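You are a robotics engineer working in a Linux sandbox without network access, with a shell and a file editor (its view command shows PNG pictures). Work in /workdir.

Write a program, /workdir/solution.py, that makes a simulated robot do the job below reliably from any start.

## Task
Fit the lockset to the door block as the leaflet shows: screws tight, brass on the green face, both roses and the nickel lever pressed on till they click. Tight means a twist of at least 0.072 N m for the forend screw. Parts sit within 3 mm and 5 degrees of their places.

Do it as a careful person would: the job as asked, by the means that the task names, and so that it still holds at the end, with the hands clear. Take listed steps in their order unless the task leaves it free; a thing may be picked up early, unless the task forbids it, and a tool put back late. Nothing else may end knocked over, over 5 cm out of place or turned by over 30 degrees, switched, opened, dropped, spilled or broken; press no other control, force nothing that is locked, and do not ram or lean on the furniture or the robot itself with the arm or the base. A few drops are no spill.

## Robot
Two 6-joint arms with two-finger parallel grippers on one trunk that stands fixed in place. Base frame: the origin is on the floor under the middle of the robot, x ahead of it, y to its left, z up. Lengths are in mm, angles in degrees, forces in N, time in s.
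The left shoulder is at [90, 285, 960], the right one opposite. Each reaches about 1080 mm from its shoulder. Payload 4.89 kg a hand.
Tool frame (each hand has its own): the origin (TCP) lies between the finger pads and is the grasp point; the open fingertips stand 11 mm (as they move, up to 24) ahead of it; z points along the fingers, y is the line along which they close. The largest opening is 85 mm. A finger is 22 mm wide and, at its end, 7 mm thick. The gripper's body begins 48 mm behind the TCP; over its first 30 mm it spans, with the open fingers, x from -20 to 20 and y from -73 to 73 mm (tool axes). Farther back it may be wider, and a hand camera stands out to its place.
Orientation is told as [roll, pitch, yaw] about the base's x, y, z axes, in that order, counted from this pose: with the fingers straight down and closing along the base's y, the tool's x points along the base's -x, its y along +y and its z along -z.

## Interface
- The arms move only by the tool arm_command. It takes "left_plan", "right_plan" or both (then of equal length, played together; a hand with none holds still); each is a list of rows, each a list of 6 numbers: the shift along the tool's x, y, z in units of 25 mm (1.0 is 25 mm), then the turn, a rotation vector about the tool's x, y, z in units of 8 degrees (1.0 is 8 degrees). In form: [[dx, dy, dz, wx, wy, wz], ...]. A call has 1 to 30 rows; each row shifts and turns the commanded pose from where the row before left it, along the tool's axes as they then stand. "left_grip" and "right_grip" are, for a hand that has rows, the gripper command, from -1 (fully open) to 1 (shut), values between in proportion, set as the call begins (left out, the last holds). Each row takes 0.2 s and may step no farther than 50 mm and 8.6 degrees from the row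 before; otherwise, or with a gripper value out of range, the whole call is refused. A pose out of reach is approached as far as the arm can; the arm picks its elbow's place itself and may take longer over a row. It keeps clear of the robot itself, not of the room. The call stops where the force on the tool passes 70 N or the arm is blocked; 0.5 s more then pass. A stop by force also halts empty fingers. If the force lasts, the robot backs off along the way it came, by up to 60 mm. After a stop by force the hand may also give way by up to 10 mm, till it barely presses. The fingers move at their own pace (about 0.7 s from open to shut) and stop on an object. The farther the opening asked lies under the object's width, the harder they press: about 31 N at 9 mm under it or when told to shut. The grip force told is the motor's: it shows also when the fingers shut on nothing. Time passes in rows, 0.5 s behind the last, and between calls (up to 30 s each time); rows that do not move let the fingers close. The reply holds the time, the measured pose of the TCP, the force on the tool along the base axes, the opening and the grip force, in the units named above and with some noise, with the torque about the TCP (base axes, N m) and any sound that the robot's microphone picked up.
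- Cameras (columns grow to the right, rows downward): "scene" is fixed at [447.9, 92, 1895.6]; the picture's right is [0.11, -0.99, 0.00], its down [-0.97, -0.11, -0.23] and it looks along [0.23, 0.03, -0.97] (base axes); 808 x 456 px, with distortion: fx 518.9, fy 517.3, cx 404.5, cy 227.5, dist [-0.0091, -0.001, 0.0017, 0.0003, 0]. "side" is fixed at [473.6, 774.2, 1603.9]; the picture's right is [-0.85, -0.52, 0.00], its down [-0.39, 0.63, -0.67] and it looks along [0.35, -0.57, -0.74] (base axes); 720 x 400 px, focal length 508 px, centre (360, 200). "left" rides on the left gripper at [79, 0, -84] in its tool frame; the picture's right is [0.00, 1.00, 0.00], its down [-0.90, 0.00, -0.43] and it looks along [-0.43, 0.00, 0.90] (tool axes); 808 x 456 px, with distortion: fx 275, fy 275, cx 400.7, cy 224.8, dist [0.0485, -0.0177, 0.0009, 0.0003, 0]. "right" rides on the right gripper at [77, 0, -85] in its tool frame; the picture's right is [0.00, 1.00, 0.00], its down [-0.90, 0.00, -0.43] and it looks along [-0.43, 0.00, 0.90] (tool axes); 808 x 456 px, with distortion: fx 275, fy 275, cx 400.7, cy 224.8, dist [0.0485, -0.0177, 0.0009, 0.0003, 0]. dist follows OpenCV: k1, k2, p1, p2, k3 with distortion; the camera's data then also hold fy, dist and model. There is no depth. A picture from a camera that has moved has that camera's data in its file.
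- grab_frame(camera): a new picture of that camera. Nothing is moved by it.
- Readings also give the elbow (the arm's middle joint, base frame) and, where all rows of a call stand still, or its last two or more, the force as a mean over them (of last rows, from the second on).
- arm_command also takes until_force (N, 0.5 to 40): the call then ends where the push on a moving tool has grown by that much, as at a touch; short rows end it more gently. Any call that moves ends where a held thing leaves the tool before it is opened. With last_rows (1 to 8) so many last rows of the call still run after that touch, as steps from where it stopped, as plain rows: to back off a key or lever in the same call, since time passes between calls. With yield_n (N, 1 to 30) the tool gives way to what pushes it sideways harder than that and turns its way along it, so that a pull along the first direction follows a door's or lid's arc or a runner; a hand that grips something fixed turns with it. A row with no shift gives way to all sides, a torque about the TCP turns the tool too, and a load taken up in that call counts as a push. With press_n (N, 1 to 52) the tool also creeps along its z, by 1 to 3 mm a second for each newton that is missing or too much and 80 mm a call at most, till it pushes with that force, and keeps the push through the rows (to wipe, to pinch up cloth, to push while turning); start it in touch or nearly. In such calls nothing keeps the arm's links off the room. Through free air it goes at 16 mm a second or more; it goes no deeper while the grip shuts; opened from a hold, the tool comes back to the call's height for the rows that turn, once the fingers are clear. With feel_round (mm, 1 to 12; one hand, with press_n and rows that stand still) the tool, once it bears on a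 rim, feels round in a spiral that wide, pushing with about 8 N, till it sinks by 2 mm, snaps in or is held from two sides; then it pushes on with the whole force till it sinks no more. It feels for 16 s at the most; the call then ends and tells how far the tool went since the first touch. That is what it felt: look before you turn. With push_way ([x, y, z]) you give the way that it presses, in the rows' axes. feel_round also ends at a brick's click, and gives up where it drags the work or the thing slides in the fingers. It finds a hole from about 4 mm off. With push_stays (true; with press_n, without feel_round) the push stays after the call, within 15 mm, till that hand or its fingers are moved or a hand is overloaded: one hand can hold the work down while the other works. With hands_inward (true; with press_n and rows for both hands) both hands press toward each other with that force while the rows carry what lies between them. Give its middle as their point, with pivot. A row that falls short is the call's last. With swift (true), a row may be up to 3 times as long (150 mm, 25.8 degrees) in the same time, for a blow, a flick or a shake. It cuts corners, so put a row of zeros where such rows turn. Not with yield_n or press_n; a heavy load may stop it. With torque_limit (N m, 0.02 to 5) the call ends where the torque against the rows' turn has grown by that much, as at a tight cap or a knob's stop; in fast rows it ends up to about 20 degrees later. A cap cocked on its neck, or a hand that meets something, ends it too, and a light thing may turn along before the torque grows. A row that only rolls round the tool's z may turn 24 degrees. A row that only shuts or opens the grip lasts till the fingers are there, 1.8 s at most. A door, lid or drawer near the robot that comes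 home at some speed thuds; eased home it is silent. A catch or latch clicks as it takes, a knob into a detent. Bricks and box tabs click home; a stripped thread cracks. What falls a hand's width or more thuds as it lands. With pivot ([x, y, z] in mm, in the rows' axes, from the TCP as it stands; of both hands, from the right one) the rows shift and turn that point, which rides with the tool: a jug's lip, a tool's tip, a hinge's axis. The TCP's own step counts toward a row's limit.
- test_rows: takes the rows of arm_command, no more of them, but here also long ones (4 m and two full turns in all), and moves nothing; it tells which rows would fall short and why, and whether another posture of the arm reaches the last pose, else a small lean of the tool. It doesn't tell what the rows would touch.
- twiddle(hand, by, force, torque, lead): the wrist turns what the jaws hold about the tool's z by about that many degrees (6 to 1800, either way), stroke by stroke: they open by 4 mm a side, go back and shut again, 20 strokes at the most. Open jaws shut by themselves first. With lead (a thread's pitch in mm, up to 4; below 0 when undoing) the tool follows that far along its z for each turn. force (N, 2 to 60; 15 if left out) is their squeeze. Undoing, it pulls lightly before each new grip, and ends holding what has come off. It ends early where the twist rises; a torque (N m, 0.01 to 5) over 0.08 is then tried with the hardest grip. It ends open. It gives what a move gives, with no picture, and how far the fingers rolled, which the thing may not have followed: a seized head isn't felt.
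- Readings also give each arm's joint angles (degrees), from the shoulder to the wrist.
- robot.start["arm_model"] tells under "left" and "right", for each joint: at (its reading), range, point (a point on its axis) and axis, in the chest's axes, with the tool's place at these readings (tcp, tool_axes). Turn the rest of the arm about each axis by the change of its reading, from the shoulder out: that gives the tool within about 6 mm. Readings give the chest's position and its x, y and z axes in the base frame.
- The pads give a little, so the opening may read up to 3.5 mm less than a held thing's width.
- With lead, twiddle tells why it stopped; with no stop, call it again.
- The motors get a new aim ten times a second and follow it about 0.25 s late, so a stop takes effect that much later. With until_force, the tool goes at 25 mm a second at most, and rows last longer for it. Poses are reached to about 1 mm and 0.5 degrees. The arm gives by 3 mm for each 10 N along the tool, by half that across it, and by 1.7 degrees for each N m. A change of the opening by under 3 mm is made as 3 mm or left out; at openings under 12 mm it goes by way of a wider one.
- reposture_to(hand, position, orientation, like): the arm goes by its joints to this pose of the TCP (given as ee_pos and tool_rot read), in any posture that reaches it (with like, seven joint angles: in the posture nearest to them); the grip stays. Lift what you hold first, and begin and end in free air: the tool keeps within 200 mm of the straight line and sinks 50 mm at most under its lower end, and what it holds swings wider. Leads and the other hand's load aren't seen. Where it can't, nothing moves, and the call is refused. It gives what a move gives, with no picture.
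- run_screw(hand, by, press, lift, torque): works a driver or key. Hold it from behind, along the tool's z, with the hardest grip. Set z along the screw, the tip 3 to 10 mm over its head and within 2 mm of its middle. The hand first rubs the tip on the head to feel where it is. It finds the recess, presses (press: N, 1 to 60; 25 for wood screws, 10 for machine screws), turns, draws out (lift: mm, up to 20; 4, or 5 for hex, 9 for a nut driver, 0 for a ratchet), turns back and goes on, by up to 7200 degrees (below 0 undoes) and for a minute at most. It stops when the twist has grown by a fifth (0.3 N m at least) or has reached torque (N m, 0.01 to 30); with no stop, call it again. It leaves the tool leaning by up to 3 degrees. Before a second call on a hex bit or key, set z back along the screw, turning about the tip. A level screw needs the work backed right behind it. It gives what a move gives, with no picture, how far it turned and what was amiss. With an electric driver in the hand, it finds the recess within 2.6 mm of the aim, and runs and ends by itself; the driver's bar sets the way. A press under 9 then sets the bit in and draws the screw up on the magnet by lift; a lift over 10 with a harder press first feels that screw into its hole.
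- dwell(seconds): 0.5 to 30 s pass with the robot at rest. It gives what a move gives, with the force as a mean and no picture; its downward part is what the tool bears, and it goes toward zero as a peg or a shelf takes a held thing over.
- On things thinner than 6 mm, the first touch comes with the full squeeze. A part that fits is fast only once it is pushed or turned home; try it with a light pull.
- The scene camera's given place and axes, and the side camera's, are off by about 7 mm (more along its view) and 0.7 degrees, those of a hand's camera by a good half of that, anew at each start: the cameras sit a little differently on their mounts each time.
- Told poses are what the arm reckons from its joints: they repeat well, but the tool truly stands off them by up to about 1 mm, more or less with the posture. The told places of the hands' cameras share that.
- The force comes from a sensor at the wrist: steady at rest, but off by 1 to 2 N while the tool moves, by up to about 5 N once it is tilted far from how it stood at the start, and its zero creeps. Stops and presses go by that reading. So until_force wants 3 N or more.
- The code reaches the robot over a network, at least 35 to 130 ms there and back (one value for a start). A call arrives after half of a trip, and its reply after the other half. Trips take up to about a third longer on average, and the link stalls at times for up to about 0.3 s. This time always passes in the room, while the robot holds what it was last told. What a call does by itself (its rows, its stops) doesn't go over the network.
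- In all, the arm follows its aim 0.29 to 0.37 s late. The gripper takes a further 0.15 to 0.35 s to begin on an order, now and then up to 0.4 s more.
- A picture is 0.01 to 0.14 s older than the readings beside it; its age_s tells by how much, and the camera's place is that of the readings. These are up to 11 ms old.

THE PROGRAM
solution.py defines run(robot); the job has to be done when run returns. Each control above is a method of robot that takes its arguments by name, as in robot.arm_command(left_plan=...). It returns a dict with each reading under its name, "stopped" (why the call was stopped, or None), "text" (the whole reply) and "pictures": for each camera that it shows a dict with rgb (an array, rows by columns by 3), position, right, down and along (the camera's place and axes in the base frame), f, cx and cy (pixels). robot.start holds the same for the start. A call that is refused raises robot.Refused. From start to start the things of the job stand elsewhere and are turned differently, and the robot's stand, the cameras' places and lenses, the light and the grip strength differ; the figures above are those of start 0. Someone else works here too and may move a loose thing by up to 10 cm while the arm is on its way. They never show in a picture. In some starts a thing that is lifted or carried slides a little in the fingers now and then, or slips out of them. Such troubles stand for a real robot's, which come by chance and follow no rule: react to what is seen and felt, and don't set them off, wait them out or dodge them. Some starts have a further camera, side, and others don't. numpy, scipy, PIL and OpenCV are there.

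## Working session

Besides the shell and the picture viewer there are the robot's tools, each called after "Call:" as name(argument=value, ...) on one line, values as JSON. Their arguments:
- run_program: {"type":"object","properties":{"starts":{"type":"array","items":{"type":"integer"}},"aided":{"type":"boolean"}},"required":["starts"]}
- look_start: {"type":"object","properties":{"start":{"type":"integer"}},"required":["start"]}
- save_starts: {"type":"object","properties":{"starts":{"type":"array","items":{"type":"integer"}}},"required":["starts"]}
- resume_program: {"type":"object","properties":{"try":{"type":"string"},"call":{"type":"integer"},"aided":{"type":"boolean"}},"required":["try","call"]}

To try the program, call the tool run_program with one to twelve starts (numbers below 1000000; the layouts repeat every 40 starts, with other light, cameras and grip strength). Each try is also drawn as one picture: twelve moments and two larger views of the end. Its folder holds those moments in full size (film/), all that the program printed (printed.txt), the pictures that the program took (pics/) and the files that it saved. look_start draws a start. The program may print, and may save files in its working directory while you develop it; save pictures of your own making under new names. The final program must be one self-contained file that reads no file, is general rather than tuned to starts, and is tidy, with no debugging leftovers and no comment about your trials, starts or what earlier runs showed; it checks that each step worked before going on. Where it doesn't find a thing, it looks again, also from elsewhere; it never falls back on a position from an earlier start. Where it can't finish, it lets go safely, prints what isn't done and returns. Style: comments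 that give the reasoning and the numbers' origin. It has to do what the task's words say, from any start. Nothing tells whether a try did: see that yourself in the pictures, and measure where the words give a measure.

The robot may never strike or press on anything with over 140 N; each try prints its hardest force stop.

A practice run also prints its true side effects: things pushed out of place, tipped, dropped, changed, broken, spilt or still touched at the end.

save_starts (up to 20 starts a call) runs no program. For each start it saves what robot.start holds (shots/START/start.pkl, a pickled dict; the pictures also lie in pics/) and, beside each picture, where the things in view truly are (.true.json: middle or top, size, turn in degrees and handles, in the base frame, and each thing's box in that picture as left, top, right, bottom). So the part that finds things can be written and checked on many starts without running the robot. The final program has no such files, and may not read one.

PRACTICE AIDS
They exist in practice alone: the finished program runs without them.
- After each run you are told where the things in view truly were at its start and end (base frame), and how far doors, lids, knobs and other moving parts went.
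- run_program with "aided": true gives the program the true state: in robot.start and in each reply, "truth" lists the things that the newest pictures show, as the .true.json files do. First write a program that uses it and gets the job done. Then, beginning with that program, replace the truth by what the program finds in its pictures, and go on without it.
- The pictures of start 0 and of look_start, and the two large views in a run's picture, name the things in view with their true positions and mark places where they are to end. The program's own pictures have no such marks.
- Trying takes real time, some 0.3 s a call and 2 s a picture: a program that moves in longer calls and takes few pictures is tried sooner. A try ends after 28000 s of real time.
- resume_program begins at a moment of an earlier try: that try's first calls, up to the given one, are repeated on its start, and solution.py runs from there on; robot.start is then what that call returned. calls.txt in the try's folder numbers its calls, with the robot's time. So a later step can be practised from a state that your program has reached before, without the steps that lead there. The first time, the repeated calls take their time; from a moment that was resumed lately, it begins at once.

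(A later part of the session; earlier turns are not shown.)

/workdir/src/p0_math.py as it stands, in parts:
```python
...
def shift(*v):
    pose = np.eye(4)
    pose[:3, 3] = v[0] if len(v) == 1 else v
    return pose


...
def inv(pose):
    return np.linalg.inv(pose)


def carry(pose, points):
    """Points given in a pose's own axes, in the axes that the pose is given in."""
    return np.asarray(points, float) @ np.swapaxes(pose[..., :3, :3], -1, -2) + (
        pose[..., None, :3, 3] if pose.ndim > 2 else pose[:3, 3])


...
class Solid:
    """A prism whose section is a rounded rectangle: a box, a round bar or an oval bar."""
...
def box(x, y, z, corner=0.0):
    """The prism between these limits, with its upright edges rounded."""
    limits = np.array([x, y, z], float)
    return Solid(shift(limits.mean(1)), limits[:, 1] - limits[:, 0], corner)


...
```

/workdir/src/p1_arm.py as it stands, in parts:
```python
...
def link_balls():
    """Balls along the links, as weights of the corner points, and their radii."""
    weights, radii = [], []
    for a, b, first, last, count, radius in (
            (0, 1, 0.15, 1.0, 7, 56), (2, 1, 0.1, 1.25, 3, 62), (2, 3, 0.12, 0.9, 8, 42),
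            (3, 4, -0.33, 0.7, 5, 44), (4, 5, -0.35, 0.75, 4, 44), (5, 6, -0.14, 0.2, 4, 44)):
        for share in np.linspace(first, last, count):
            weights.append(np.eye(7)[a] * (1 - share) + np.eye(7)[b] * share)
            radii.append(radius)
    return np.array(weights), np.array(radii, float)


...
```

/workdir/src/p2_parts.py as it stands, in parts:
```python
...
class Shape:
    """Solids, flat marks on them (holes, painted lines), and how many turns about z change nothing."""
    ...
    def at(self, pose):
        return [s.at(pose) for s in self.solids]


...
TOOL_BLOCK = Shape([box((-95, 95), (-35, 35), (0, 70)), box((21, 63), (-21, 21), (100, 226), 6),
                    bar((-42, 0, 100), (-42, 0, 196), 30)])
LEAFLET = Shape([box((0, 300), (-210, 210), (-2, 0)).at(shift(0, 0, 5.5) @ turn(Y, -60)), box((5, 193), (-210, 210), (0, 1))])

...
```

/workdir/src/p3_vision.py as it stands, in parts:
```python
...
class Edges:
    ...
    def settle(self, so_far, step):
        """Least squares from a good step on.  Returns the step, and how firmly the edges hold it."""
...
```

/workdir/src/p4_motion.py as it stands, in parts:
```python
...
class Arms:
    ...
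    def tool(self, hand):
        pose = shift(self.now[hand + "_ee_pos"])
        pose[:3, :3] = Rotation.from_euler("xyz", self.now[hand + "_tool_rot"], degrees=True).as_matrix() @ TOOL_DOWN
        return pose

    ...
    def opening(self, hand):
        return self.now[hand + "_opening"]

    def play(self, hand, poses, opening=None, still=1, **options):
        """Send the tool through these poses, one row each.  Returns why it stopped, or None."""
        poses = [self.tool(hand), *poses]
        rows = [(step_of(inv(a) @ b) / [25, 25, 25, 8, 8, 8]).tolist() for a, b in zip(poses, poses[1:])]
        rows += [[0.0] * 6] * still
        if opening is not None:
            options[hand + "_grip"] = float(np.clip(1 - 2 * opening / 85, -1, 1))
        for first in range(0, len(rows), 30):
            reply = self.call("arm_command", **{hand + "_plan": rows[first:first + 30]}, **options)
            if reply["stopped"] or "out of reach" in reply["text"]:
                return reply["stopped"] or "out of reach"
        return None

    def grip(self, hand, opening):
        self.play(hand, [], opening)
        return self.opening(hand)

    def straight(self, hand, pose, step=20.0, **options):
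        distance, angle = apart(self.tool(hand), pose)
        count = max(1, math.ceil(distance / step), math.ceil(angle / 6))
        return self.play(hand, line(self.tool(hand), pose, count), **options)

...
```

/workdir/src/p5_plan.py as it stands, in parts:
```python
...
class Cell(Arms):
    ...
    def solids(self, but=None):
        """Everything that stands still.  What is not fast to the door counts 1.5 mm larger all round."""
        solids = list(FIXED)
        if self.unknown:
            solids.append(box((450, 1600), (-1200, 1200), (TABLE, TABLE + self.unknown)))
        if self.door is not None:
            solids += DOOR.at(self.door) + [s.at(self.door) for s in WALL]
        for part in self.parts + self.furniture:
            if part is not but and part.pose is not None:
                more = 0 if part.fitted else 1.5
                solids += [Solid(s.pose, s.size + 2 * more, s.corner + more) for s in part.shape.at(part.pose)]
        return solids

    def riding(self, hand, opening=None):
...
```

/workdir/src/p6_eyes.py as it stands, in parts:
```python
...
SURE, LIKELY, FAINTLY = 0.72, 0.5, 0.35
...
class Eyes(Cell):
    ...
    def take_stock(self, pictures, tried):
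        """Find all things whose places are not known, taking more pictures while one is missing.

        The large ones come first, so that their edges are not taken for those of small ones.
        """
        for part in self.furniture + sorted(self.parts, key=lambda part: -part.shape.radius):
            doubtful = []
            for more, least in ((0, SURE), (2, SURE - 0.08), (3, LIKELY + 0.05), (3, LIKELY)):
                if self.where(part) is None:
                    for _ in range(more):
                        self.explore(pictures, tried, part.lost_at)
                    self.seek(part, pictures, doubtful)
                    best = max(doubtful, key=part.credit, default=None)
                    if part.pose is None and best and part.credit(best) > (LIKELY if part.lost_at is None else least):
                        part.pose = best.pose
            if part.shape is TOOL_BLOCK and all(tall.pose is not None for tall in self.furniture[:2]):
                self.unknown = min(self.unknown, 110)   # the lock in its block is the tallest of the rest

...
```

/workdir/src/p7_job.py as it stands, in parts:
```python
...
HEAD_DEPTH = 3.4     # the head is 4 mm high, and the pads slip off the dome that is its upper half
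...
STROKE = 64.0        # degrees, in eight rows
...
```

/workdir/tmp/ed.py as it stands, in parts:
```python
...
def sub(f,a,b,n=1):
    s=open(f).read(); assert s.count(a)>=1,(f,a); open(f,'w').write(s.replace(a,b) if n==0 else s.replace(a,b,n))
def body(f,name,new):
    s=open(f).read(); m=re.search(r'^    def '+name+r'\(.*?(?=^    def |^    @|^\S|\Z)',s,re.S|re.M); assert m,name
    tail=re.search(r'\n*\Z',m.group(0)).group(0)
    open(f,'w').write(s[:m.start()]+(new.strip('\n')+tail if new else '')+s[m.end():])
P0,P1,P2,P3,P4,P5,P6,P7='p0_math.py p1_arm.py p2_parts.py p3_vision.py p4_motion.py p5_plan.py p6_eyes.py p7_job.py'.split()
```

```bash
cd /workdir/src; cat p3_vision.py
```

```text
# ---------------------------------------------------------------------------
# Seeing.  Polished metal takes any colour from its surroundings, so things are
# known by their outlines: first roughly, in pictures redrawn as seen from
# straight above, then exactly, by laying the solids' edges on the picture's.
# ---------------------------------------------------------------------------

FAINT = 1.0   # an edge this steep (Lab units a pixel; about three times the grain) counts half


class Picture:
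    """A hand camera's picture, freed of distortion, and what of the robot stands in it."""

    def __init__(self, hand, shot, robot_solids):
        self.hand, self.robot_solids = hand, robot_solids
        self.told = self.pose = frame(shot["position"], shot["along"], shot["right"])
        self.lens = np.array([[shot["f"], 0, shot["cx"]], [0, shot.get("fy", shot["f"]), shot["cy"]], [0, 0, 1]])
        self.size = np.array(shot["rgb"].shape[1::-1])
        maps = cv2.initUndistortRectifyMap(self.lens, np.array(shot.get("dist", [0.0] * 5)), None, self.lens,
                                           tuple(self.size), cv2.CV_32FC1)
        rgb = cv2.remap(shot["rgb"], *maps, cv2.INTER_CUBIC, borderMode=cv2.BORDER_REPLICATE)
        self.lab = cv2.GaussianBlur(cv2.cvtColor(np.float32(rgb / 255), cv2.COLOR_RGB2Lab), (0, 0), 0.6)
        self.glare = min(5 * float((rgb.min(2) > 248).mean()), 1.0)  # 1 where a fifth of it is plain white

    def project(self, points):
        """Pixels of points in the base frame, and whether they fall well inside the picture."""
        local = carry(inv(self.pose), points)
        pixels = (local @ self.lens.T)[:, :2] / np.maximum(local[:, 2:], 1.0)
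        return pixels, (local[:, 2] > 20) & (pixels > 12).all(1) & (pixels < self.size - 12).all(1)

    def sample(self, pixels):
        """The Lab colours at a table of pixels."""
        return cv2.remap(self.lab, np.float32(pixels), None, cv2.INTER_LINEAR, borderMode=cv2.BORDER_REPLICATE)

    def lines(self, shape, pose, others):
        """Points, some 4 pixels apart, on those lines of a shape that are in sight; and their directions."""
        eye = self.pose[:3, 3]
        spacing = 2 ** (round(2 * math.log2(np.linalg.norm(pose[:3, 3] - eye) / 70)) / 2)
        points, ways = visible(shape, pose, eye, spacing)
        keep = self.project(points)[1]
        keep[keep] = ~hidden(points[keep], eye, others + self.robot_solids)
        return points[keep], ways[keep]

    def uncovered(self, solids):
        """A mask of the pixels that show neither the robot nor these solids."""
        mask = np.zeros(self.size[::-1], np.float32)
        mask[8:-8, 12:-12] = 1
        for solid in self.robot_solids + solids:
            local = carry(inv(self.pose), outline(solid, self.pose[:3, 3], 8.0, ends=True)[0])
            local = local[local[:, 2] > 15]
            if len(local) > 2:
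                hull = cv2.convexHull(np.int32((local @ self.lens.T)[:, :2] / local[:, 2:]))
                cv2.fillConvexPoly(mask, hull, 0)
        return cv2.erode(mask, np.ones((5, 5)))


@functools.cache
def section(width, length, corner, spacing, ends):
    """Points round a rounded rectangle, and the outline's direction there."""
    def shares(stretch):
        count = max(round(stretch / spacing), 2 * (stretch > 0))
        return np.linspace(0, 1, count + 1) if ends else (np.arange(count) + 0.5) / max(count, 1)

    centres = CORNERS * (np.array([width, length]) / 2 - corner)
    points, angles = [], []
    for k in range(4):
        here, there = centres[k], centres[(k + 1) % 4]
        bend, side = shares(corner * math.pi / 2), shares(np.linalg.norm(there - here))
        points += [np.tile(here, (len(bend), 1)), here + side[:, None] * (there - here)]
        angles += [k + bend, np.full(len(side), k + 1)]
    angles = np.concatenate(angles) * math.pi / 2
    out = np.c_[np.cos(angles), np.sin(angles)]
    return np.concatenate(points) + corner * out, np.c_[-out[:, 1], out[:, 0]]


def outline(solid, eye, spacing, ends=False):
    """Points on a solid's edges, and where its sides turn away from the eye; and the lines' directions."""
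    width, length, height = solid.size
    ring, ways = section(width, length, solid.corner, spacing, ends)
    levels = {-height / 2, height / 2}
    points = [np.c_[ring, np.full(len(ring), z)] for z in levels]
    ways = [np.c_[ways, np.zeros(len(ring))]] * len(levels)
    count, eye = round(height / spacing), carry(inv(solid.pose), eye)[:2]
    for signs in CORNERS if count else []:
        centre = signs * (solid.size[:2] / 2 - solid.corner)
        places, distance = [centre], np.linalg.norm(eye - centre)
        if solid.corner:
            angles = (math.atan2(*(eye - centre)[::-1])
                      + np.array([-1, 1]) * math.acos(solid.corner / max(distance, solid.corner)))
            places = [centre + solid.corner * out for out in np.c_[np.cos(angles), np.sin(angles)]
                      if (out * signs > 0).all()]
        for place in places:
            points.append(np.c_[np.tile(place, (count, 1)), ((np.arange(count) + 0.5) / count - 0.5) * height])
            ways.append(np.tile(Z, (count, 1)))
    return carry(solid.pose, np.concatenate(points)), np.concatenate(ways) @ solid.pose[:3, :3].T


def hidden(points, eye, solids):
    """Which points the solids hide from the eye.  Each solid is taken as a prism of 16 sides."""
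    angles = np.arange(16) * math.pi / 8
    normals = np.r_[np.c_[np.cos(angles), np.sin(angles), np.zeros(16)], [Z, -Z]]
    out = np.zeros(len(points), bool)
    rays = unit(points - eye)
    for solid in solids:
        to, radius = solid.pose[:3, 3] - eye, np.linalg.norm(solid.size) / 2
        near = np.flatnonzero(~out & (rays @ to > math.sqrt(max(to @ to - radius ** 2, 0)) - 1e6 * (to @ to < radius ** 2)))
        if len(near):
            limits = np.abs(normals) @ (solid.size / 2 - solid.corner * (X + Y)) - 0.12
            limits[:16] += 0.98 * solid.corner
            back = inv(solid.pose)
            a, b = carry(back, points[near]) @ normals.T - limits, carry(back, eye) @ normals.T - limits
            crossing = a / np.where(a == b, 1e-9, a - b)
            enter = np.where(a > 0, np.where(b > 0, 2, crossing), 0).max(1)
            out[near] = enter < np.where(b > 0, crossing, 1).min(1, where=a <= 0, initial=1)
    return out


def visible(shape, pose, eye, spacing):
    """Points on those lines of a shape that it does not hide itself, and their directions."""
    solids = shape.at(pose)
    lines = [(*outline(s, eye, spacing), 0 * Z) for s in solids]
    for mark in (m.at(pose) for m in shape.marks):
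        if unit(eye - mark.pose[:3, 3]) @ mark.pose[:3, 2] > 0.25:
            lines.append((*outline(mark, eye, spacing), 4 * mark.pose[:3, 2]))  # it may lie in a recess
    keep = ~hidden(np.concatenate([points + lift for points, _, lift in lines]), eye, solids)
    return [np.concatenate([line[k] for line in lines])[keep] for k in (0, 1)]


class Edges:
    """The edges that pictures show across the lines of a shape at a supposed pose."""

    def __init__(self, shape, pose, pictures, others, axes, spread, most):
        """A step of the pose is counted in these axes, in units of spread.

        Edges are sought as far off as such steps reach, but most pixels at the most.
        """
        offsets = np.arange(-most - 1, most + 2.0)
        slopes, steepness = [], []
        for picture in pictures:
            points, ways = picture.lines(shape, pose, others)
            if not len(points):
                continue
            pixels = picture.project(points)[0]
            along = unit(picture.project(points + 0.1 * ways)[0] - pixels)
            across = np.c_[-along[:, 1], along[:, 0]]
            colours = np.mean([picture.sample((pixels + k * along)[:, None] + offsets[:, None] * across[:, None])
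                               for k in (-1.2, 0, 1.2)], 0)
            steepness.append(np.linalg.norm(np.gradient(colours, axis=1), axis=2))
            local = carry(inv(picture.pose), points)
            pull = np.c_[across, -(across * local[:, :2]).sum(1) / local[:, 2]] * picture.lens[0, 0] / local[:, 2:]
            pull = pull @ picture.pose[:3, :3].T @ axes[:3, :3]
            slopes.append(np.c_[pull, np.cross(carry(inv(axes), points), pull) * math.pi / 180] * spread)
        self.slopes = np.concatenate(slopes or [np.zeros((0, 6))])   # pixels across the line for each step
        steepness = np.concatenate(steepness or [np.zeros((0, len(offsets)))])
        before, peak, after = steepness[:, :-2], steepness[:, 1:-1], steepness[:, 2:]
        self.strength = np.where((peak > before) & (peak >= after), peak ** 2 / (peak ** 2 + FAINT ** 2), 0)
        self.at = offsets[1:-1] + np.clip((before - after) / 2 / np.minimum(before + after - 2 * peak, -1e-6), -1, 1)

    def nearness(self, step, blur):
        off = self.at - (self.slopes @ step)[:, None]
        return self.strength * np.exp(-0.5 * (off / blur) ** 2), off

    def best_step(self, so_far, scale):
        """The step that lays the most lines on edges: drawn by lot, ever nearer round the best ones."""
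        rng, most = np.random.default_rng(0), self.at.shape[1] // 2
        some = rng.permutation(len(self.at))[:500]
        steps = np.r_[np.zeros((1, 6)), rng.normal(0, scale, (1500, 6))]
        reach = np.median(np.linalg.norm(self.slopes, axis=1)) * scale
        for share in (0.3, 0.15, 0.07, 0.03):
            blur = max(reach * share * 0.7, 0.8)
            table = np.zeros((len(some), 2 * most + 3), np.float32)
            for k in range(-math.ceil(2 * blur), math.ceil(2 * blur) + 1):
                np.maximum(table, cv2.warpAffine(np.float32(self.strength[some]), np.float32([[1, 0, k + 1], [0, 1, 0]]),
                                                 table.shape[::-1]) * math.exp(-0.5 * (k / blur) ** 2), out=table)
            columns = np.clip(np.rint(steps @ self.slopes[some].T).astype(int) + most + 1, 0, 2 * most + 2)
            worth = (table[np.arange(len(some)), columns].mean(1) * min(len(self.at), 150) / 2
                     - 0.5 * ((so_far + steps) ** 2).sum(1))
            best = steps[np.argsort(-worth)[:20]]
            steps = np.r_[best, np.repeat(best, 30, 0) + rng.normal(0, scale * share, (600, 6))]
        return best[0]

    def settle(self, so_far, step):
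        """Least squares from a good step on.  Returns the step, and how firmly the edges hold it."""
        for blur in (1.5, 1.2, 1.0, 0.8, 0.8, 0.8):
            weights, off = self.nearness(step, blur)
            weights /= weights.sum(1, keepdims=True) + 0.25
            firmness = self.slopes.T * weights.sum(1) @ self.slopes
            step = step + np.linalg.solve(firmness + np.eye(6), self.slopes.T @ (weights * off).sum(1) - so_far - step)
        return step, firmness


Fit = collections.namedtuple("Fit", "pose share count doubt")


def fit(shape, pose, pictures, spread, others=(), axes=None):
    """Lay a shape's lines on the pictures' edges.

    spread tells how far it may be from pose: along and about the given axes, or else its own.
    The result tells the share of its lines' points that lie on an edge, their count, and
    the covariance that is left.
    """
    axes = pose if axes is None else axes
    spread, total, start = np.array(spread, float), np.zeros(6), inv(axes) @ pose
    for scale, most in ((1.0, 30), (0.3, 10), (0, 5)):
        edges = Edges(shape, pose, pictures, list(others), axes @ shift(total[:3] * spread[:3]), spread, most)
        if len(edges.at) < 8:
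            return Fit(pose, 0.0, 0, np.diag(spread ** 2))
        step, firmness = edges.settle(total, edges.best_step(total, scale) if scale else np.zeros(6))
        total += step
        pose = axes @ pose_of(total * spread) @ start
    return Fit(pose, edges.nearness(step, 1.0)[0].max(1).mean(), len(edges.at),
               np.linalg.inv(firmness + np.eye(6)) * np.outer(spread, spread))


def sharpness(height, squared_distance):
    """What a view of a level surface is worth: a near and steep one the most."""
    return (height ** 2 / squared_distance) ** 1.5 * np.minimum(400 ** 2 / squared_distance, 2)


class Overhead:
    """Pictures redrawn as seen from straight above, and blended, for a patch of the table."""

    def __init__(self, pictures, corner, size, others, cell=2.0):
        """The patch begins at the pose corner and spans size along that pose's x and y."""
        self.views = [(picture, picture.uncovered(list(others))) for picture in pictures]
        self.corner, self.cell, self.cells = corner, cell, tuple(int(length / cell) for length in size)

    def blend(self, height, measure):
        """The mean of measure(colours) over the pictures, for the plane this high above the table."""
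        plane = self.corner @ shift(0, 0, height)
        total, weights = 0, 0.01
        for picture, uncovered in self.views:
            local = inv(picture.pose) @ plane
            warp = picture.lens @ local[:3, [0, 1, 3]] * [self.cell, self.cell, 1]
            colours, free = (cv2.warpPerspective(layer, warp, self.cells, flags=cv2.INTER_LINEAR | cv2.WARP_INVERSE_MAP)
                             for layer in (picture.lab, uncovered))
            x, y = np.meshgrid(*[np.arange(count, dtype=np.float32) for count in self.cells], sparse=True)
            eye = np.float32(inv(local)[:3, 3])
            squared = (x * self.cell - eye[0]) ** 2 + (y * self.cell - eye[1]) ** 2 + eye[2] ** 2
            ahead = warp[2, 0] * x + warp[2, 1] * y + warp[2, 2] > 0
            weight = (free > 0.99) * ahead * sharpness(eye[2], squared) * (1 - 0.9 * picture.glare)
            total, weights = total + measure(colours) * weight[..., None], weights + weight
        return np.float32(total / weights[..., None])

    @staticmethod
    def grain(colours):
        """How plainly each pixel lies on an edge, as a vector at twice the edge's angle."""
        colours = cv2.GaussianBlur(colours, (0, 0), 0.7)
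        x, y = (cv2.Sobel(colours, -1, *order, scale=1 / 8) for order in ((1, 0), (0, 1)))
        xx, yy, xy = (cv2.transform(a * b, np.ones((1, 3))) for a, b in ((x, x), (y, y), (x, y)))
        return np.dstack([yy - xx, -2 * xy]) / (xx + yy + (1.5 * FAINT) ** 2)[..., None]

    def peaks(self, worth, count):
        """Rows and columns of the highest separate peaks."""
        rows, columns = np.nonzero((worth == maximum_filter(worth, round(24 / self.cell))) & (worth > 0))
        best = np.argsort(-worth[rows, columns])[:count]
        return zip(rows[best], columns[best])

    def search(self, shape, rest, count, yaws=(0, 360)):
        """The likeliest poses of a shape that lies on the table as in rest, but anywhere and turned anyhow."""
        middle = carry(rest, shape.middle) * (X + Y)
        rest = shift(-middle) @ rest
        points, ways = visible(shape, rest, 1e5 * Z, 4.0)
        keep = np.random.default_rng(0).permutation(np.flatnonzero(np.abs(ways[:, 2]) < 0.7))
        layers = np.rint(points[keep, 2] / 16)
        keep = keep[[(layers == layer).mean() > 0.12 for layer in layers]][:64]
        points, angles = points[keep], np.arctan2(ways[keep, 1], ways[keep, 0])
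        layers, radius = np.rint(points[:, 2] / 16), np.linalg.norm(points[:, :2], axis=1).max()
        stride = 1 + round(radius / 120)   # a large thing may be sought in larger steps
        cell, answers = self.cell * stride, {}
        rim = math.ceil(radius / cell) + 1
        for layer in set(layers):
            grain = self.blend(points[layers == layer, 2].mean(), self.grain)
            answers[layer] = [np.pad(cv2.dilate(np.maximum(grain @ np.float32([math.cos(a), math.sin(a)]), 0),
                                                np.ones((2 * stride + 1,) * 2))[::stride, ::stride], rim)
                              for a in np.arange(8) * math.pi / 4]
        height, width = grain[::stride, ::stride].shape[:2]
        best, best_yaw = np.zeros((2, height, width), np.float32)
        turns = len(shape.twins) if abs(rest[2, 2]) > 0.9 else 1
        for yaw in np.arange(*yaws, min(100 * cell / radius, 15) * turns) / turns:
            offsets = np.rint(carry(turn(Z, yaw), points)[:, :2] / cell).astype(int) + rim
            bins = np.rint((angles + math.radians(yaw)) * 8 / math.pi).astype(int) % 8
            worth = np.zeros_like(best)
            for layer, k, (column, row) in zip(layers, bins, offsets):
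                worth += answers[layer][k][row:row + height, column:column + width]
            best_yaw[worth > best] = yaw
            np.maximum(best, worth, out=best)
        return [self.corner @ shift(column * cell, row * cell, 0) @ turn(Z, best_yaw[row, column]) @ rest
                for row, column in self.peaks(best, count)]


def yellowness(shape, pose, pictures, others):
    """How much yellower than the table round it a thing is, where it shows most: glare hides brass."""
    points = carry(pose, shape.balls[:, :3])
    around = points.mean(0) + np.random.default_rng(0).uniform(-70, 70, (80, 3)) * (X + Y)
    values = [0.0]
    for picture in pictures:
        seen = picture.project(points)[1] & ~hidden(points, picture.pose[:3, 3], others + picture.robot_solids)
        if seen.mean() > 0.6:
            inside, outside = (picture.sample(picture.project(p)[0][None])[0, :, 2] for p in (points[seen], around))
            values.append(np.percentile(inside, 70) - np.percentile(outside, 35))
    return max(values)


def of_colour(brass, shape, pose, pictures, others):
    """Whether a thing is brass, or is not, as it should be.  Nickel comes to 7 at the most, brass to 18 at the least."""
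    return brass is None or brass == (yellowness(shape, pose, best_views(shape, pose, pictures, others), others) > 12)


def best_views(shape, pose, pictures, others, count=4):
    """The pictures that show a thing largest and least hidden."""
    points = carry(pose, shape.balls[::1 + len(shape.balls) // 40, :3])
    worth = [(p.project(points)[1] & ~hidden(points, p.pose[:3, 3], others + p.robot_solids)).mean() ** 2
             * (1 - 0.6 * p.glare) / np.linalg.norm(points.mean(0) - p.pose[:3, 3]) for p in pictures]
    return [pictures[k] for k in np.argsort(worth)[::-1][:count] if worth[k] > 0.3 * max(worth)]


def fit_lying(shape, pose, pictures, others, off=4.0):
    """Fit a thing that lies on the table, up to about off millimetres from pose."""
    yaw = 0.01 if len(shape.twins) > 2 and abs(pose[2, 2]) > 0.99 else min(70 * off / shape.radius, 15)
    return fit(shape, pose, best_views(shape, pose, pictures, others), (off, off, 0.7, 0.4, 0.4, yaw),
               others, shift(carry(pose, shape.middle)))


def fit_free(shape, pose, pictures, others):
    """Fit a thing that may lean anyhow, a few millimetres and degrees from pose."""
    return fit(shape, pose, pictures, [2.5] * 3 + [min(150 / shape.radius, 6)] * 3, others, shift(carry(pose, shape.middle)))


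def calibrate(pictures, door):
    """The door's pose, and how each hand's camera really sits, from many views of the door.

    A camera is off its told place by some 4 mm and half a degree, and the hand
    itself by up to 1 mm in each posture.
    """
    sights = []
    for picture in pictures:
        seen = fit(DOOR, door, [picture], (6, 6, 6, 0.8, 0.8, 1.2))
        if seen.share > 0.55 and seen.count > 250:
            weight = inv(np.linalg.cholesky(4 * seen.doubt + np.diag([0.4] * 3 + [0.06] * 3) ** 2))
            sights.append((picture, inv(picture.pose) @ seen.pose, weight))

    def unpack(x):
        return door @ shift(x[:3]) @ turn(Z, x[3]), dict(zip(HANDS, (pose_of(x[4:10]), pose_of(x[10:]))))

    def misfit(x):
        pose, mounts = unpack(x)
        return np.concatenate([weight @ step_of(inv(pose) @ picture.told @ mounts[picture.hand] @ seen)
                               for picture, seen, weight in sights]
                              + [x[4:] / (([5] * 3 + [0.5] * 3) * 2), [(pose[2, 3] - TABLE - DOOR_HEIGHT) / 0.5]])

    door, mounts = unpack(least_squares(misfit, np.zeros(16), loss="soft_l1", f_scale=1.5).x)
    for picture in pictures:
        picture.pose = picture.told @ mounts[picture.hand]
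    return door, mounts


def candidates(shape, rests, pictures, others, patch, brass=None, yaws=(0, 360)):
    """The places on a patch (a corner and a size) where a thing may lie, the likeliest first."""
    overhead = Overhead(pictures, *patch, others, 1.5 if shape is SCREW else 2.0)
    solid, found = Solids(others), []
    for rest in rests:
        poses = overhead.search(shape, rest, 6, yaws)
        if len(shape.twins) == 1 and yaws == (0, 360):
            # From above, one end may be taken for the other.
            middles = [carry(pose, shape.middle) for pose in poses[:3]]
            poses += [shift(middle) @ turn(Z, 180) @ shift(-middle) @ pose for middle, pose in zip(middles, poses)]
        for pose in poses:
            seen = fit_lying(shape, pose, pictures, others, 4.0)
            if shape.radius > 125 and seen.share > 0.25:   # it was sought in larger steps, and may have settled beside its place
                seen = max([seen] + [fit_lying(shape, seen.pose @ shift(*off, 0), pictures, others, 6.0) for off in 8 * CORNERS],
                           key=lambda seen: seen.share)
            points = carry(seen.pose, shape.balls[:, :3])
            in_the_open = solid.distance(points).min() > 0 and hidden(points, points[0] + 2000 * Z, others).mean() < 0.3
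            if seen.share > 0.3 and in_the_open and of_colour(brass, shape, seen.pose, pictures, others):
                found.append(seen)
    return sorted(found, key=lambda seen: -seen.share)


class Strays:
    """The edges in some pictures that nothing known accounts for: among them, a thing that has fallen is sought."""

    def __init__(self, pictures, plain, busy):
        """plain are the shapes and poses of things that it may lie on; busy are solids to be masked altogether."""
        self.pictures, self.maps, self.sums = pictures, [], []
        self.others = busy + [s for shape, pose in plain for s in shape.at(pose)]
        for picture in pictures:
            grain = Overhead.grain(picture.lab)
            angle, strength = np.arctan2(grain[..., 1], grain[..., 0]) / 2, np.linalg.norm(grain, axis=2)
            steep = 150 * FAINT * np.sqrt(strength / (1.001 - strength))
            edges = cv2.Canny(np.int16(-steep * np.sin(angle)), np.int16(steep * np.cos(angle)), 130, 220, L2gradient=True) > 0
            free = np.uint8(picture.uncovered(busy))
            for shape, pose in plain:
                for pixel in picture.project(picture.lines(shape, pose, busy)[0])[0]:
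                    cv2.circle(free, np.int32(pixel.round()), 3, 0, -1)
            edges &= free > 0
            self.sums.append(cv2.integral(np.uint8(edges)))
            self.maps.append(np.array([cv2.distanceTransform(np.uint8(
                ~edges | (np.cos(2 * angle - k * math.pi / 4) < 0.75)), cv2.DIST_L2, 3) for k in range(8)]))

    def heaps(self, spots, odds, radius, count):
        """Those of these spots, well apart, round which the pictures show the most stray edge, weighed by odds."""
        total, weights = 0, 0.1
        for picture, sums in zip(self.pictures, self.sums):
            pixels, seen = picture.project(spots)
            seen[seen] = ~hidden(spots[seen], picture.pose[:3, 3], self.others + picture.robot_solids)
            depth = np.maximum(carry(inv(picture.pose), spots)[:, 2], 20)
            reach = radius * picture.lens[0, 0] / depth
            (x0, y0), (x1, y1) = (np.clip(pixels + side * reach[:, None], 0, picture.size).astype(int).T for side in (-1, 1))
            weight = seen * np.minimum(300 / depth, 1) ** 2
            total = total + weight * np.sqrt((sums[y1, x1] - sums[y0, x1] - sums[y1, x0] + sums[y0, x0]) / reach)
            weights = weights + weight
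        plenty, heaps = odds * total / weights, []
        for _ in range(count):
            heaps.append(spots[plenty.argmax()])
            plenty[np.linalg.norm(spots - heaps[-1], axis=1) < 1.4 * radius] = 0
        return heaps

    def worth(self, shape, poses, pictures, blur):
        """How much of its lines a shape has within about blur millimetres of stray edges, at each of these poses."""
        ways, points, alongs, lengths = outlooks(shape)
        total = 0
        for picture in pictures:
            distances, local = self.maps[self.pictures.index(picture)], np.float32(inv(picture.pose) @ poses)
            middles, turns = carry(local, shape.middle[None])[:, 0], np.swapaxes(local[:, :3, :3], 1, 2)
            k = (np.float32((turns @ -middles[..., None])[..., 0]) @ ways.T).argmax(1)
            at, along = points[k] @ turns + local[:, None, :3, 3], alongs[k] @ turns
            depth = np.maximum(at[..., 2], 20)
            x, y = at[..., 0] / depth, at[..., 1] / depth
            bins = np.rint(np.arctan2(along[..., 1] - y * along[..., 2], along[..., 0] - x * along[..., 2]) * (8 / math.pi))
            f, centre = picture.lens[0, 0], picture.lens[:2, 2] + 0.5
            off = distances[bins.astype(int) % 8, np.clip(y * f + centre[1], 0, picture.size[1] - 1).astype(int),
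                            np.clip(x * f + centre[0], 0, picture.size[0] - 1).astype(int)]
            total = total + np.maximum(1 - off / (1 + blur * f / depth), 0).mean(1) * lengths[k]
        return total

    def search(self, shape, spot):
        """The best fit of a shape that lies turned anyhow, with its middle near a spot.

        Poses are drawn by lot, and the best ones are varied ever less.  Once, they are also
        turned about the axes of their solids, in case only one of these lies right.
        """
        rng, balls = np.random.default_rng(0), shape.balls[::1 + len(shape.balls) // 30]
        count, blur, centred = 25000, shape.radius / 6, shift(-shape.middle)
        pictures = best_views(shape, shift(spot) @ centred, self.pictures, self.others, 3)
        poses = poses_at(spot + rng.normal(0, shape.radius, (count, 3)) * (0.3, 0.3, 0.15),
                         Rotation.random(count, random_state=rng))[:, None] @ centred
        flips = np.array([s.pose @ turn(X, over) @ turn(Z, roll) @ inv(s.pose)
                          for s in shape.solids for over in (0, 180) for roll in range(0, 360, 15)])
        for keep in (300, 150, 40, 150, 60, 30, 15, 8):
            every = poses.reshape(-1, 4, 4)
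            sunk = np.maximum(TABLE - (carry(every, balls[:, :3])[..., 2] - balls[:, 3]).min(1), 0)
            worth = (self.worth(shape, every, pictures, blur) * np.exp(-(sunk / blur) ** 2 / 8)).reshape(len(poses), -1)
            best = np.argsort(-worth.max(1))[:keep]
            poses = poses[best, worth.argmax(1)[best], None]
            if keep == 40:
                poses = (poses @ flips).reshape(-1, 1, 4, 4)
            else:
                blur = max(0.75 * blur, 1.5)
                steps = rng.normal(0, 0.55 * blur, (40, 6)) * np.repeat([1, 1.5 / shape.radius], 3) * (np.arange(40) > 0)[:, None]
                poses = poses @ inv(centred) @ poses_at(steps[:, :3], Rotation.from_rotvec(steps[:, 3:])) @ centred
        return max((fit_free(shape, pose, pictures, self.others) for pose in poses[:6, 0]),
                   key=lambda seen: seen.share * min(seen.count, 60))


@functools.cache
def outlooks(shape):
    """For many ways to look at a shape: 40 points on the lines in sight, their directions, and a weight for their length."""
    ways = unit(np.random.default_rng(0).normal(size=(250, 3)))
    points, alongs, lengths = [], [], []
    for way in ways:
        at, along = visible(shape, np.eye(4), shape.middle + 350 * way, shape.radius / 25)
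        length = np.cumsum(np.linalg.norm(np.cross(along, way), axis=1))
        some = np.searchsorted(length, (np.arange(40) + 0.5) / 40 * length[-1])
        points.append(at[some]), alongs.append(along[some]), lengths.append(length[-1])
    return np.float32(ways), np.float32(points), np.float32(alongs), np.sqrt(np.divide(lengths, max(lengths)))
```

```bash
cd /workdir; cat tmp/ed.py; cat tmp/pl.py; cat res.sh; cat lg; cat src/e_0.py; ls runs | tail -20; cat src/e_y.py
```

```text
import re,os
os.chdir('/workdir/src')
def sub(f,a,b,n=1):
    s=open(f).read(); assert s.count(a)>=1,(f,a); open(f,'w').write(s.replace(a,b) if n==0 else s.replace(a,b,n))
def body(f,name,new):
    s=open(f).read(); m=re.search(r'^    def '+name+r'\(.*?(?=^    def |^    @|^\S|\Z)',s,re.S|re.M); assert m,name
    tail=re.search(r'\n*\Z',m.group(0)).group(0)
    open(f,'w').write(s[:m.start()]+(new.strip('\n')+tail if new else '')+s[m.end():])
P0,P1,P2,P3,P4,P5,P6,P7='p0_math.py p1_arm.py p2_parts.py p3_vision.py p4_motion.py p5_plan.py p6_eyes.py p7_job.py'.split()
from v import *
import v
for f in ('p4_motion','p5_plan'): exec(compile(open(f'/workdir/src/{f}.py').read(),f'/workdir/src/{f}.py','exec'))
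from t4 import lever_pose
LAY=pickle.load(open('layouts.pkl','rb'))
class R_:
    def __init__(s,k): s.start=pickle.load(open(f'/workdir/shots/{k}/start.pkl','rb'))
def setup(k):
    D,T=LAY[k]
    b=Cell(R_(k)); b.door=D; b.unknown=0; at=lambda t,z,dy=0: shift(*t['centre'][:2],z)@turn(Z,t['yaw']+dy)
    P=b.parts; F=b.furniture
    P[0].pose=at(T['mortise lock'][0],810.8,90); F[2].pose=at(T['mortise lock'][0],720,90)
    for p,t in zip(P[1:3],T['forend screw']): p.pose=at(t,720,SY)@p.rests[0]@shift(0,0,12); p.pose[2,3]=720+p.rests[0][2,3]
    P[3].pose=at(T['nickel rose'][0],720); P[5].pose=at(T['brass rose'][0],720); P[4].pose=at(T['thumbturn cylinder'][0],766,90)
    for p,br in ((P[6],1),(P[7],0)): t=T[p.name][0]; p.pose=lever_pose(t['centre'],t['yaw'],br)
    F[0].pose=at(T['leaflet'][0],720,90)@shift(-96,0,0) if 'leaflet' in T else D@shift(245,250,-180)
    t=T.get('electric cross screwdriver',[None])[0]
    if t: F[1].pose=at(t,720,180)@shift(-42,0,0)
    F[3].pose=at(T['drilled block'][0],720) if 'drilled block' in T else D@shift(-90,-180,-180)@turn(Z,90)
    return b
SY=0
if __name__=='__main__':
  for k in [int(a) for a in sys.argv[1:]]:
    b=setup(k); out=f'{k}:'; t0=time.time(); blk=b.furniture[2]
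    for i,p in enumerate(b.parts):
        if i==6:
            old=blk.pose; goals,cost=b.near(old,160,3000); ok=gaps(blk.shape,goals,b.sweep(p))>6
            if gaps(blk.shape,old[None],b.sweep(p))[0]<4:
                try: h,g,tw,goal=b.shove(blk,goals[ok],cost[ok]/5); out+=f' [blk {h[0]} {apart(old,goal)[0]:.0f},{apart(old,goal)[1]:.0f}]'; blk.pose=goal
                except NoWay: out+=' [blk NOWAY]'
        if i==7: p.fitters=('right',)
        w,ch=b.chain(p)
        out+=f" {i}"+(''.join(s[0][0] for s in ch)+f'{w:.0f}' if ch else f"NONE({len(b.picks(p,p.grasps,p.pose,b.solids(p)))})")
        p.pose=b.homes(p)[0]; p.fitted=True
        if i in (3,5): out+=f"p{max(b.presses(p,h)[0] for h in HANDS):.0f}"
        if i==6 and apart(old,blk.pose)[0]>40:
            goals,cost=b.near(old,38,600)
            try: h,g,tw,goal=b.shove(blk,goals,cost/5); out+=f' [back {h[0]} {apart(old,goal)[0]:.0f}]'; blk.pose=goal
            except NoWay: out+=' [back NOWAY]'
    out+=f" P{b.presses(b.parts[6],'left')[0]:.0f},{b.presses(b.parts[7],'right')[0]:.0f}"
    print(out,f'{time.time()-t0:.0f}s',flush=True)
#!/bin/sh
# res.sh RUN CALL : build solution.py that resumes at that state
cd /workdir; sh be.sh dev.py
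python - "$1" "$2" <<'P'
import sys,glob
b=open(glob.glob(f'/workdir/runs/{sys.argv[1]}*/state{sys.argv[2]}.pkl')[0],'rb').read()
s=open('/workdir/solution.py').read().replace('STATE=None; CALL0=0',f'STATE={b!r}; CALL0={sys.argv[2]}')
open('/workdir/solution.py','w').write(s)
P
#!/bin/sh
# lg RUN_startK [from] [to] : log without the routine lines
awk -v a=${2:-0} -v b=${3:-99999} '$1>=a && $1<=b' /workdir/runs/$1/log.txt | grep -v -E ' (cand|settle|reg |grip |> clear_way|> aim|> fasten|> inspect|> press_home)' | sed -E 's/ +/ /g; s/stopped in row [0-9]+ \((left|right) hand\): //; s/forend //; s/\[ /[/g' | cut -c1-${W:-170}

043_start2
044_start12
044_start14
044_start3
044_start4
045_start4
046_start4
047_start4
048_start4
049_start3
050_start4
051_start4
052_start4
053_start0
053_start23
053_start29
053_start8
054_start8
055_start0
056_start0

def q(radial,z,pitch,q5,q6,q1=-25):
    up=z-960; q3=math.acos((radial**2+up**2-425**2-392**2)/(2*425*392)); q2=math.atan2(radial,up)-math.atan2(392*math.sin(q3),425+392*math.cos(q3))
    q2,q3=math.degrees(q2),math.degrees(q3); return np.array([q1,q2,q3,q2+q3-pitch,q5,q6])
CASES=((700,112,90,0,895),(700,150,90,0,860))
def run(robot):
    b=Fitter(robot); h='left'
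    for radial,pitch,q5,q6,z0 in CASES:
        top=q(radial,z0+130,pitch,q5,q6)
        print(b.follow(h,[b.joints(h),top,q(radial,z0,pitch,q5,q6)],0))
        for z in np.arange(z0,z0-70,-2.5):
            st=b.follow(h,[b.joints(h),q(radial,z,pitch,q5,q6)])
            t=[l for l in b.now['text'].split('\n') if 'leant' in l]
            if t or st or abs(b.now['left_contact_force'][2])>9:
                j=b.joints(h); P=forward(h,j)[0][0]; c,r=arm_balls(h,j,hand_balls(0)); g=c[0][:,2]-r-720
                print(t,st,b.now['left_contact_force'],'wrist z',(P[3:,2]-720).round(1),'gap',g.min().round(1),g.argmin()); break
        b.follow(h,[b.joints(h),top])
```

```bash
cd /workdir; cp -r src src_bak7; cd tmp; cat > e9.py <<'EOF'
from ed import *
sub(P4,'''    def play(self, hand, poses, opening=None, still=1, **options):
        """Send the tool through these poses, one row each.  Returns why it stopped, or None."""
        poses = [self.tool(hand), *poses]
''','''    def play(self, hand, poses, opening=None, still=1, start=None, **options):
        """Send the tool through these poses, one row each.  Returns why it stopped, or None.

        Rows count from the commanded pose: start tells that pose where a load holds the tool off it.
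        """
        poses = [self.tool(hand) if start is None else start, *poses]
''')
body(P7,'ratchet','''
    def centre(self, hand, seat, opening):
        """Shut the fingers on a screw's head, or open them, and move seat toward where the head draws the tool."""
        before, shutting = self.tool(hand), opening < self.opening(hand)
        self.grip(hand, opening)
        drawn = carry(inv(before), self.tool(hand)[:3, 3])[1] * (1 if shutting else -1)
        seat[:3, 3] += 0.5 * drawn * before[:3, 1] * (X + Y)

    def ratchet(self, hand, seat, out, strokes, torque, lead=0.0):
        """Turn a screw between the fingers, stroke by stroke.  Returns whether the twist rose so high.

        Its head stands out over its seat by so much at first.
        """
        stopped = None
        self.straight(hand, seat @ shift(0, 0, -out - 2), opening=14)
        self.settle(hand, seat @ shift(0, 0, HEAD_DEPTH - out), until_force=5)
        for stroke in range(strokes):
            arc = self.arc(seat, HEAD_DEPTH - out + lead * stroke * STROKE / 360)
            if stopped or self.straight(hand, arc[0], until_force=15):
                break
            self.centre(hand, seat, 0)
            if not 7 < self.opening(hand) < 11:
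                break
            stopped = self.play(hand, arc[1:], start=arc[0], torque_limit=torque)
            self.centre(hand, seat, 14)
        self.straight(hand, self.tool(hand) @ shift(0, 0, -8), opening=14)
        return "torque" in str(stopped)
''')
sub(P1,'''(2, 3, 0.12, 0.9, 8, 42),
            (3, 4, -0.33, 0.7, 5, 44), (4, 5, -0.35, 0.75, 4, 44), (5, 6, -0.14, 0.2, 4, 44)):''','''(2, 3, 0.12, 0.9, 8, 58), (2, 3, 1.03, 1.03, 1, 58),
            (3, 4, 0.2, 0.7, 3, 44), (4, 5, -0.25, 0.75, 4, 44), (5, 6, -0.14, 0.2, 4, 44)):''')
sub(P2,'''LEAFLET = Shape(''','''DRIVERS = box((-92, 92), (-50, 50), (70, 240), 50)   # they spin at a touch, so they are given a wide berth
LEAFLET = Shape(''')
sub(P5,'''                solids += [Solid(s.pose, s.size + 2 * more, s.corner + more) for s in part.shape.at(part.pose)]
''','''                solids += [Solid(s.pose, s.size + 2 * more, s.corner + more) for s in part.shape.at(part.pose)]
                solids += [DRIVERS.at(part.pose)] * (part.shape is TOOL_BLOCK)
''')
sub(P6,'''(3, LIKELY + 0.05), (3, LIKELY)):''','''(3, LIKELY + 0.05), (3, LIKELY), (2, LIKELY - 0.08)):''')
sub(P6,'''(LIKELY if part.lost_at is None else least):''','''(min(least, LIKELY) if part.lost_at is None else least):''')
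EOF
python e9.py; grep -n "names\|LINK_RADII\|LONG_LINKS" ../src/*.py | head -20; cat v.py | head -30; (python pl.py $(seq 0 19) > pl_a.txt 2>&1 &) ; python pl.py $(seq 20 39) > pl_b.txt 2>&1; sleep 20; cat pl_a.txt pl_b.txt
```

```text
../src/e_x.py:11:    def truth(s,*names):
../src/e_x.py:13:            if any(n in t['name'] for n in names): print('   TRUE',t['name'],t['centre'],t['yaw'],t['tilt'])
../src/p1_arm.py:88:LINK_WEIGHTS, LINK_RADII = link_balls()
../src/p1_arm.py:89:LONG_LINKS = 18  # so many of these balls make up the upper arm, the elbow and the forearm
../src/p4_motion.py:16:            np.r_[LINK_RADII + 8, tool_balls[:, 3]])
../src/p4_motion.py:34:        riding = len(LINK_RADII)
../src/p4_motion.py:40:        own = np.linalg.norm(centres[:, riding:, None] - centres[:, None, 2:LONG_LINKS:2], axis=-1)
../src/p4_motion.py:41:        gap = np.minimum(gap, (own - radii[riding:, None] - radii[2:LONG_LINKS:2]).min((1, 2)) + 10)
../src/p5_plan.py:170:            links = len(LINK_RADII)
../src/p7_job.py:466:        """Do the job.  Returns the names of the parts that are not done."""
import glob,pickle,time,sys,json
for f in ('p0_math','p1_arm','p2_parts','p3_vision'):
    exec(compile(open(f'/workdir/src/{f}.py').read(),f'/workdir/src/{f}.py','exec'))
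import os
if os.path.exists("/workdir/tmp/a.png"): os.remove("/workdir/tmp/a.png")
np.set_printoptions(precision=2,suppress=True,linewidth=200)
def tool_of(r,h):
    pose = shift(r[h + "_ee_pos"]); pose[:3, :3] = Rotation.from_euler("xyz", r[h + "_tool_rot"], degrees=True).as_matrix() @ TOOL_DOWN; return pose
S0=pickle.load(open('/workdir/shots/0/start.pkl','rb'))
MOUNT0={h:inv(tool_of(S0,h))@frame(S0['pictures'][h]['position'],S0['pictures'][h]['along'],S0['pictures'][h]['right']) for h in HANDS}
CAL0={h:pose_of(np.r_[c[3:],c[:3]]) for h,c in pickle.load(open('/workdir/tmp/cal0.pkl','rb')).items()}
def old(n,opening=85):
    a,b=n.split('/'); r=pickle.load(open(f'/workdir/runs/{a}_start0/{b}.pkl','rb'))
    h,shot=list(r['pictures'].items())[0]
    p=Picture(h,shot,[]); p.tool=p.told@inv(MOUNT0[h]); p.robot_solids=[s.at(p.tool) for s in hand_solids(opening)]; p.pose=p.told@CAL0[h]; p.truth=r.get('truth'); return p
def survey(k):
    out,truth=pickle.load(open(glob.glob(f'/workdir/runs/02[78]_start{k}/survey.pkl')[0],'rb'))
    ps=[]
    for h,shot,T,oj in out:
        sol=arm_solids(h,joints_for(h,T),T,85)+arm_solids(OTHER[h],oj,forward(OTHER[h],oj)[1][0],85)
        ps.append(Picture(h,shot,sol))
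    return ps,truth
def bgr(p): return np.uint8(np.clip(cv2.cvtColor(p.lab,cv2.COLOR_Lab2BGR)*255,0,255))
def draw(p,things,others=(),scale=3,size=None,margin=15,tag=''):
    """things: [(thing,pose,colour)]"""
    eye=p.pose[:3,3]; allp=[]
    for t,pose,c in things:
        pts=p.lines(t,pose,list(others))[0]; k=slice(None)
        allp.append((p.project(pts[k])[0],c))
    a=np.concatenate([x for x,c in allp])
0: 0l22 1r20 2l2 3r21p22 4r21 5l21p22 [blk l 29,1] 6lrl0 7lr10 P22,22 3s
1: 0l22 1r13 2l21 3r21p22 4r14 5l13p22 [blk l 35,0] 6lr10 7rlr0 P22,22 3s
2: 0l22 1l12 2l18 3r21p22 4r21 5l21p21 [blk l 33,3] 6lrl0 7lr10 P22,22 3s
3: 0l22 1r17 2r20 3l2p22 4r21 5l21p22 [blk l 7,2] 6lr7 7lr9 P22,22 3s
4: 0l22 1NONE(285) 2l21 3r21p22 4r21 5l21p21 [blk l 25,1] 6lrl1 7rlr1 P22,22 3s
5: 0l22 1l5 2r21 3l3p22 4r21 5l21p22 [blk l 9,0] 6lr7 7lr4 P22,22 3s
6: 0l22 1NONE(259) 2l21 3r21p22 4r21 5l21p22 [blk l 24,1] 6lr7 7rlr0 P21,22 4s
7: 0l22 1NONE(1) 2l18 3r21p22 4r21 5l21p22 [blk l 30,0] 6lr7 7rlr0 P21,22 3s
8: 0l22 1NONE(2) 2NONE(84) 3r21p22 4r21 5l21p22 [blk l 25,1] 6lrl-1 7rlr-1 P22,22 3s
9: 0l22 1l7 2NONE(69) 3r21p22 4r21 5l21p21 [blk l 17,1] 6lrl1 7lr9 P22,22 3s
10: 0l22 1r7 2r21 3r21p22 4r21 5l21p22 [blk l 12,0] 6lr7 7rlr0 P21,22 3s
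11: 0l22 1l12 2l20 3r21p22 4r21 5l21p22 [blk l 30,0] 6lr7 7rlr1 P22,22 3s
12: 0l22 1r20 2r21 3r21p22 4r21 5l21p22 [blk l 40,1] 6lr7 7rlr0 P22,22 3s
13: 0l22 1NONE(58) 2r2 3r21p22 4r21 5l21p22 [blk l 11,4] 6lr7 7rlr0 P22,22 3s
14: 0l22 1NONE(12) 2r21 3r12p22 4r21 5l21p22 [blk l 35,2] 6lr7 7rlr-2 P22,22 3s
15: 0l22 1l16 2l-1 3l21p22 4lrl-14 5l22p22 [blk l 58,1] 6lrl0 [back l 7] 7lr-2 P22,22 3s
16: 0l22 1l20 2NONE(174) 3r21p22 4r21 5l21p22 [blk l 56,1] 6lr7 [back l 0] 7rlr0 P22,22 4s
17: 0l22 1NONE(11) 2r21 3r21p22 4r21 5l21p21 [blk l 35,2] 6rl4 7rlr1 P22,22 3s
18: 0l22 1l20 2l0 3l21p22 4l21 5l4p22 [blk l 73,2] 6lrl-3 [back l 38] 7lr9 P22,22 2s
19: 0l22 1r20 2r21 3r21p22 4r21 5l21p21 [blk l 12,0] 6lrl1 7lr11 P22,22 3s
20: 0l22 1NONE(135) 2r21 3r21p22 4r21 5l21p21 6lrl1 7lr10 P22,22 2s
21: 0l22 1r20 2l20 3r21p22 4r21 5l21p22 [blk l 47,0] 6rl10 [back l 0] 7rlr0 P22,22 3s
22: 0l22 1NONE(28) 2r20 3r21p22 4r12 5l21p22 6lr7 7rlr0 P22,22 2s
23: 0l22 1NONE(4) 2l21 3r21p22 4r21 5l21p22 [blk l 21,1] 6lr6 7rlr0 P22,22 2s
24: 0l22 1NONE(190) 2r21 3l21p22 4l21 5l21p22 [blk l 85,1] 6lrl1 [back l 0] 7lr11 P22,21 3s
25: 0l22 1r20 2l7 3r21p22 4r21 5l21p21 [blk l 19,1] 6lrl1 7lr11 P22,22 2s
26: 0l22 1l18 2NONE(257) 3r21p22 4r15 5l21p22 [blk l 35,2] 6lr7 7rlr0 P22,22 3s
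27: 0l22 1l6 2r1 3l21p22 4r21 5l21p22 6lr7 7rlr0 P22,22 2s
28: 0l22 1l5 2NONE(44) 3l21p22 4r21 5l22p22 [blk l 12,0] 6lrl0 7lr11 P22,22 3s
29: 0l22 1NONE(6) 2l21 3l-0p22 4l2 5l21p22 [blk l 32,0] 6lrl1 7rlr1 P22,22 3s
30: 0l22 1l9 2l21 3r21p22 4r21 5l21p22 [blk l 14,1] 6lrl0 7lr8 P22,22 3s
31: 0l22 1NONE(12) 2r21 3l21p22 4r21 5l21p22 [blk l 45,0] 6lrl1 [back l 0] 7lr10 P22,21 3s
32: 0l22 1NONE(145) 2r21 3l13p22 4l8 5l22p22 [blk l 89,1] 6lrl0 [back l 0] 7lr11 P22,22 4s
33: 0l22 1NONE(8) 2r19 3r19p22 4r16 5l21p22 [blk l 72,1] 6lr7 [back l 6] 7rlr0 P21,22 3s
34: 0l14 1NONE(53) 2l10 3l21p22 4l8 5l7p22 [blk l 30,2] 6lrl-3 7lr11 P22,22 3s
35: 0l22 1l17 2NONE(4) 3l21p22 4l21 5l4p22 [blk l 31,0] 6lrl-3 7lr12 P22,22 2s
36: 0l22 1r20 2l21 3r18p22 4rlr-3 5l21p22 [blk l 40,1] 6lr7 7rlr0 P22,22 3s
37: 0l22 1r15 2r21 3l21p22 4r21 5l21p22 [blk l 75,1] 6lrl1 [back l 0] 7rlr1 P22,21 3s
38: 0l22 1NONE(150) 2l21 3r21p22 4r21 5l21p22 [blk l 28,0] 6lrl0 7lr10 P22,22 3s
39: 0l22 1NONE(34) 2r21 3r21p22 4r21 5l21p22 6lr7 7rlr0 P22,22 2s
```

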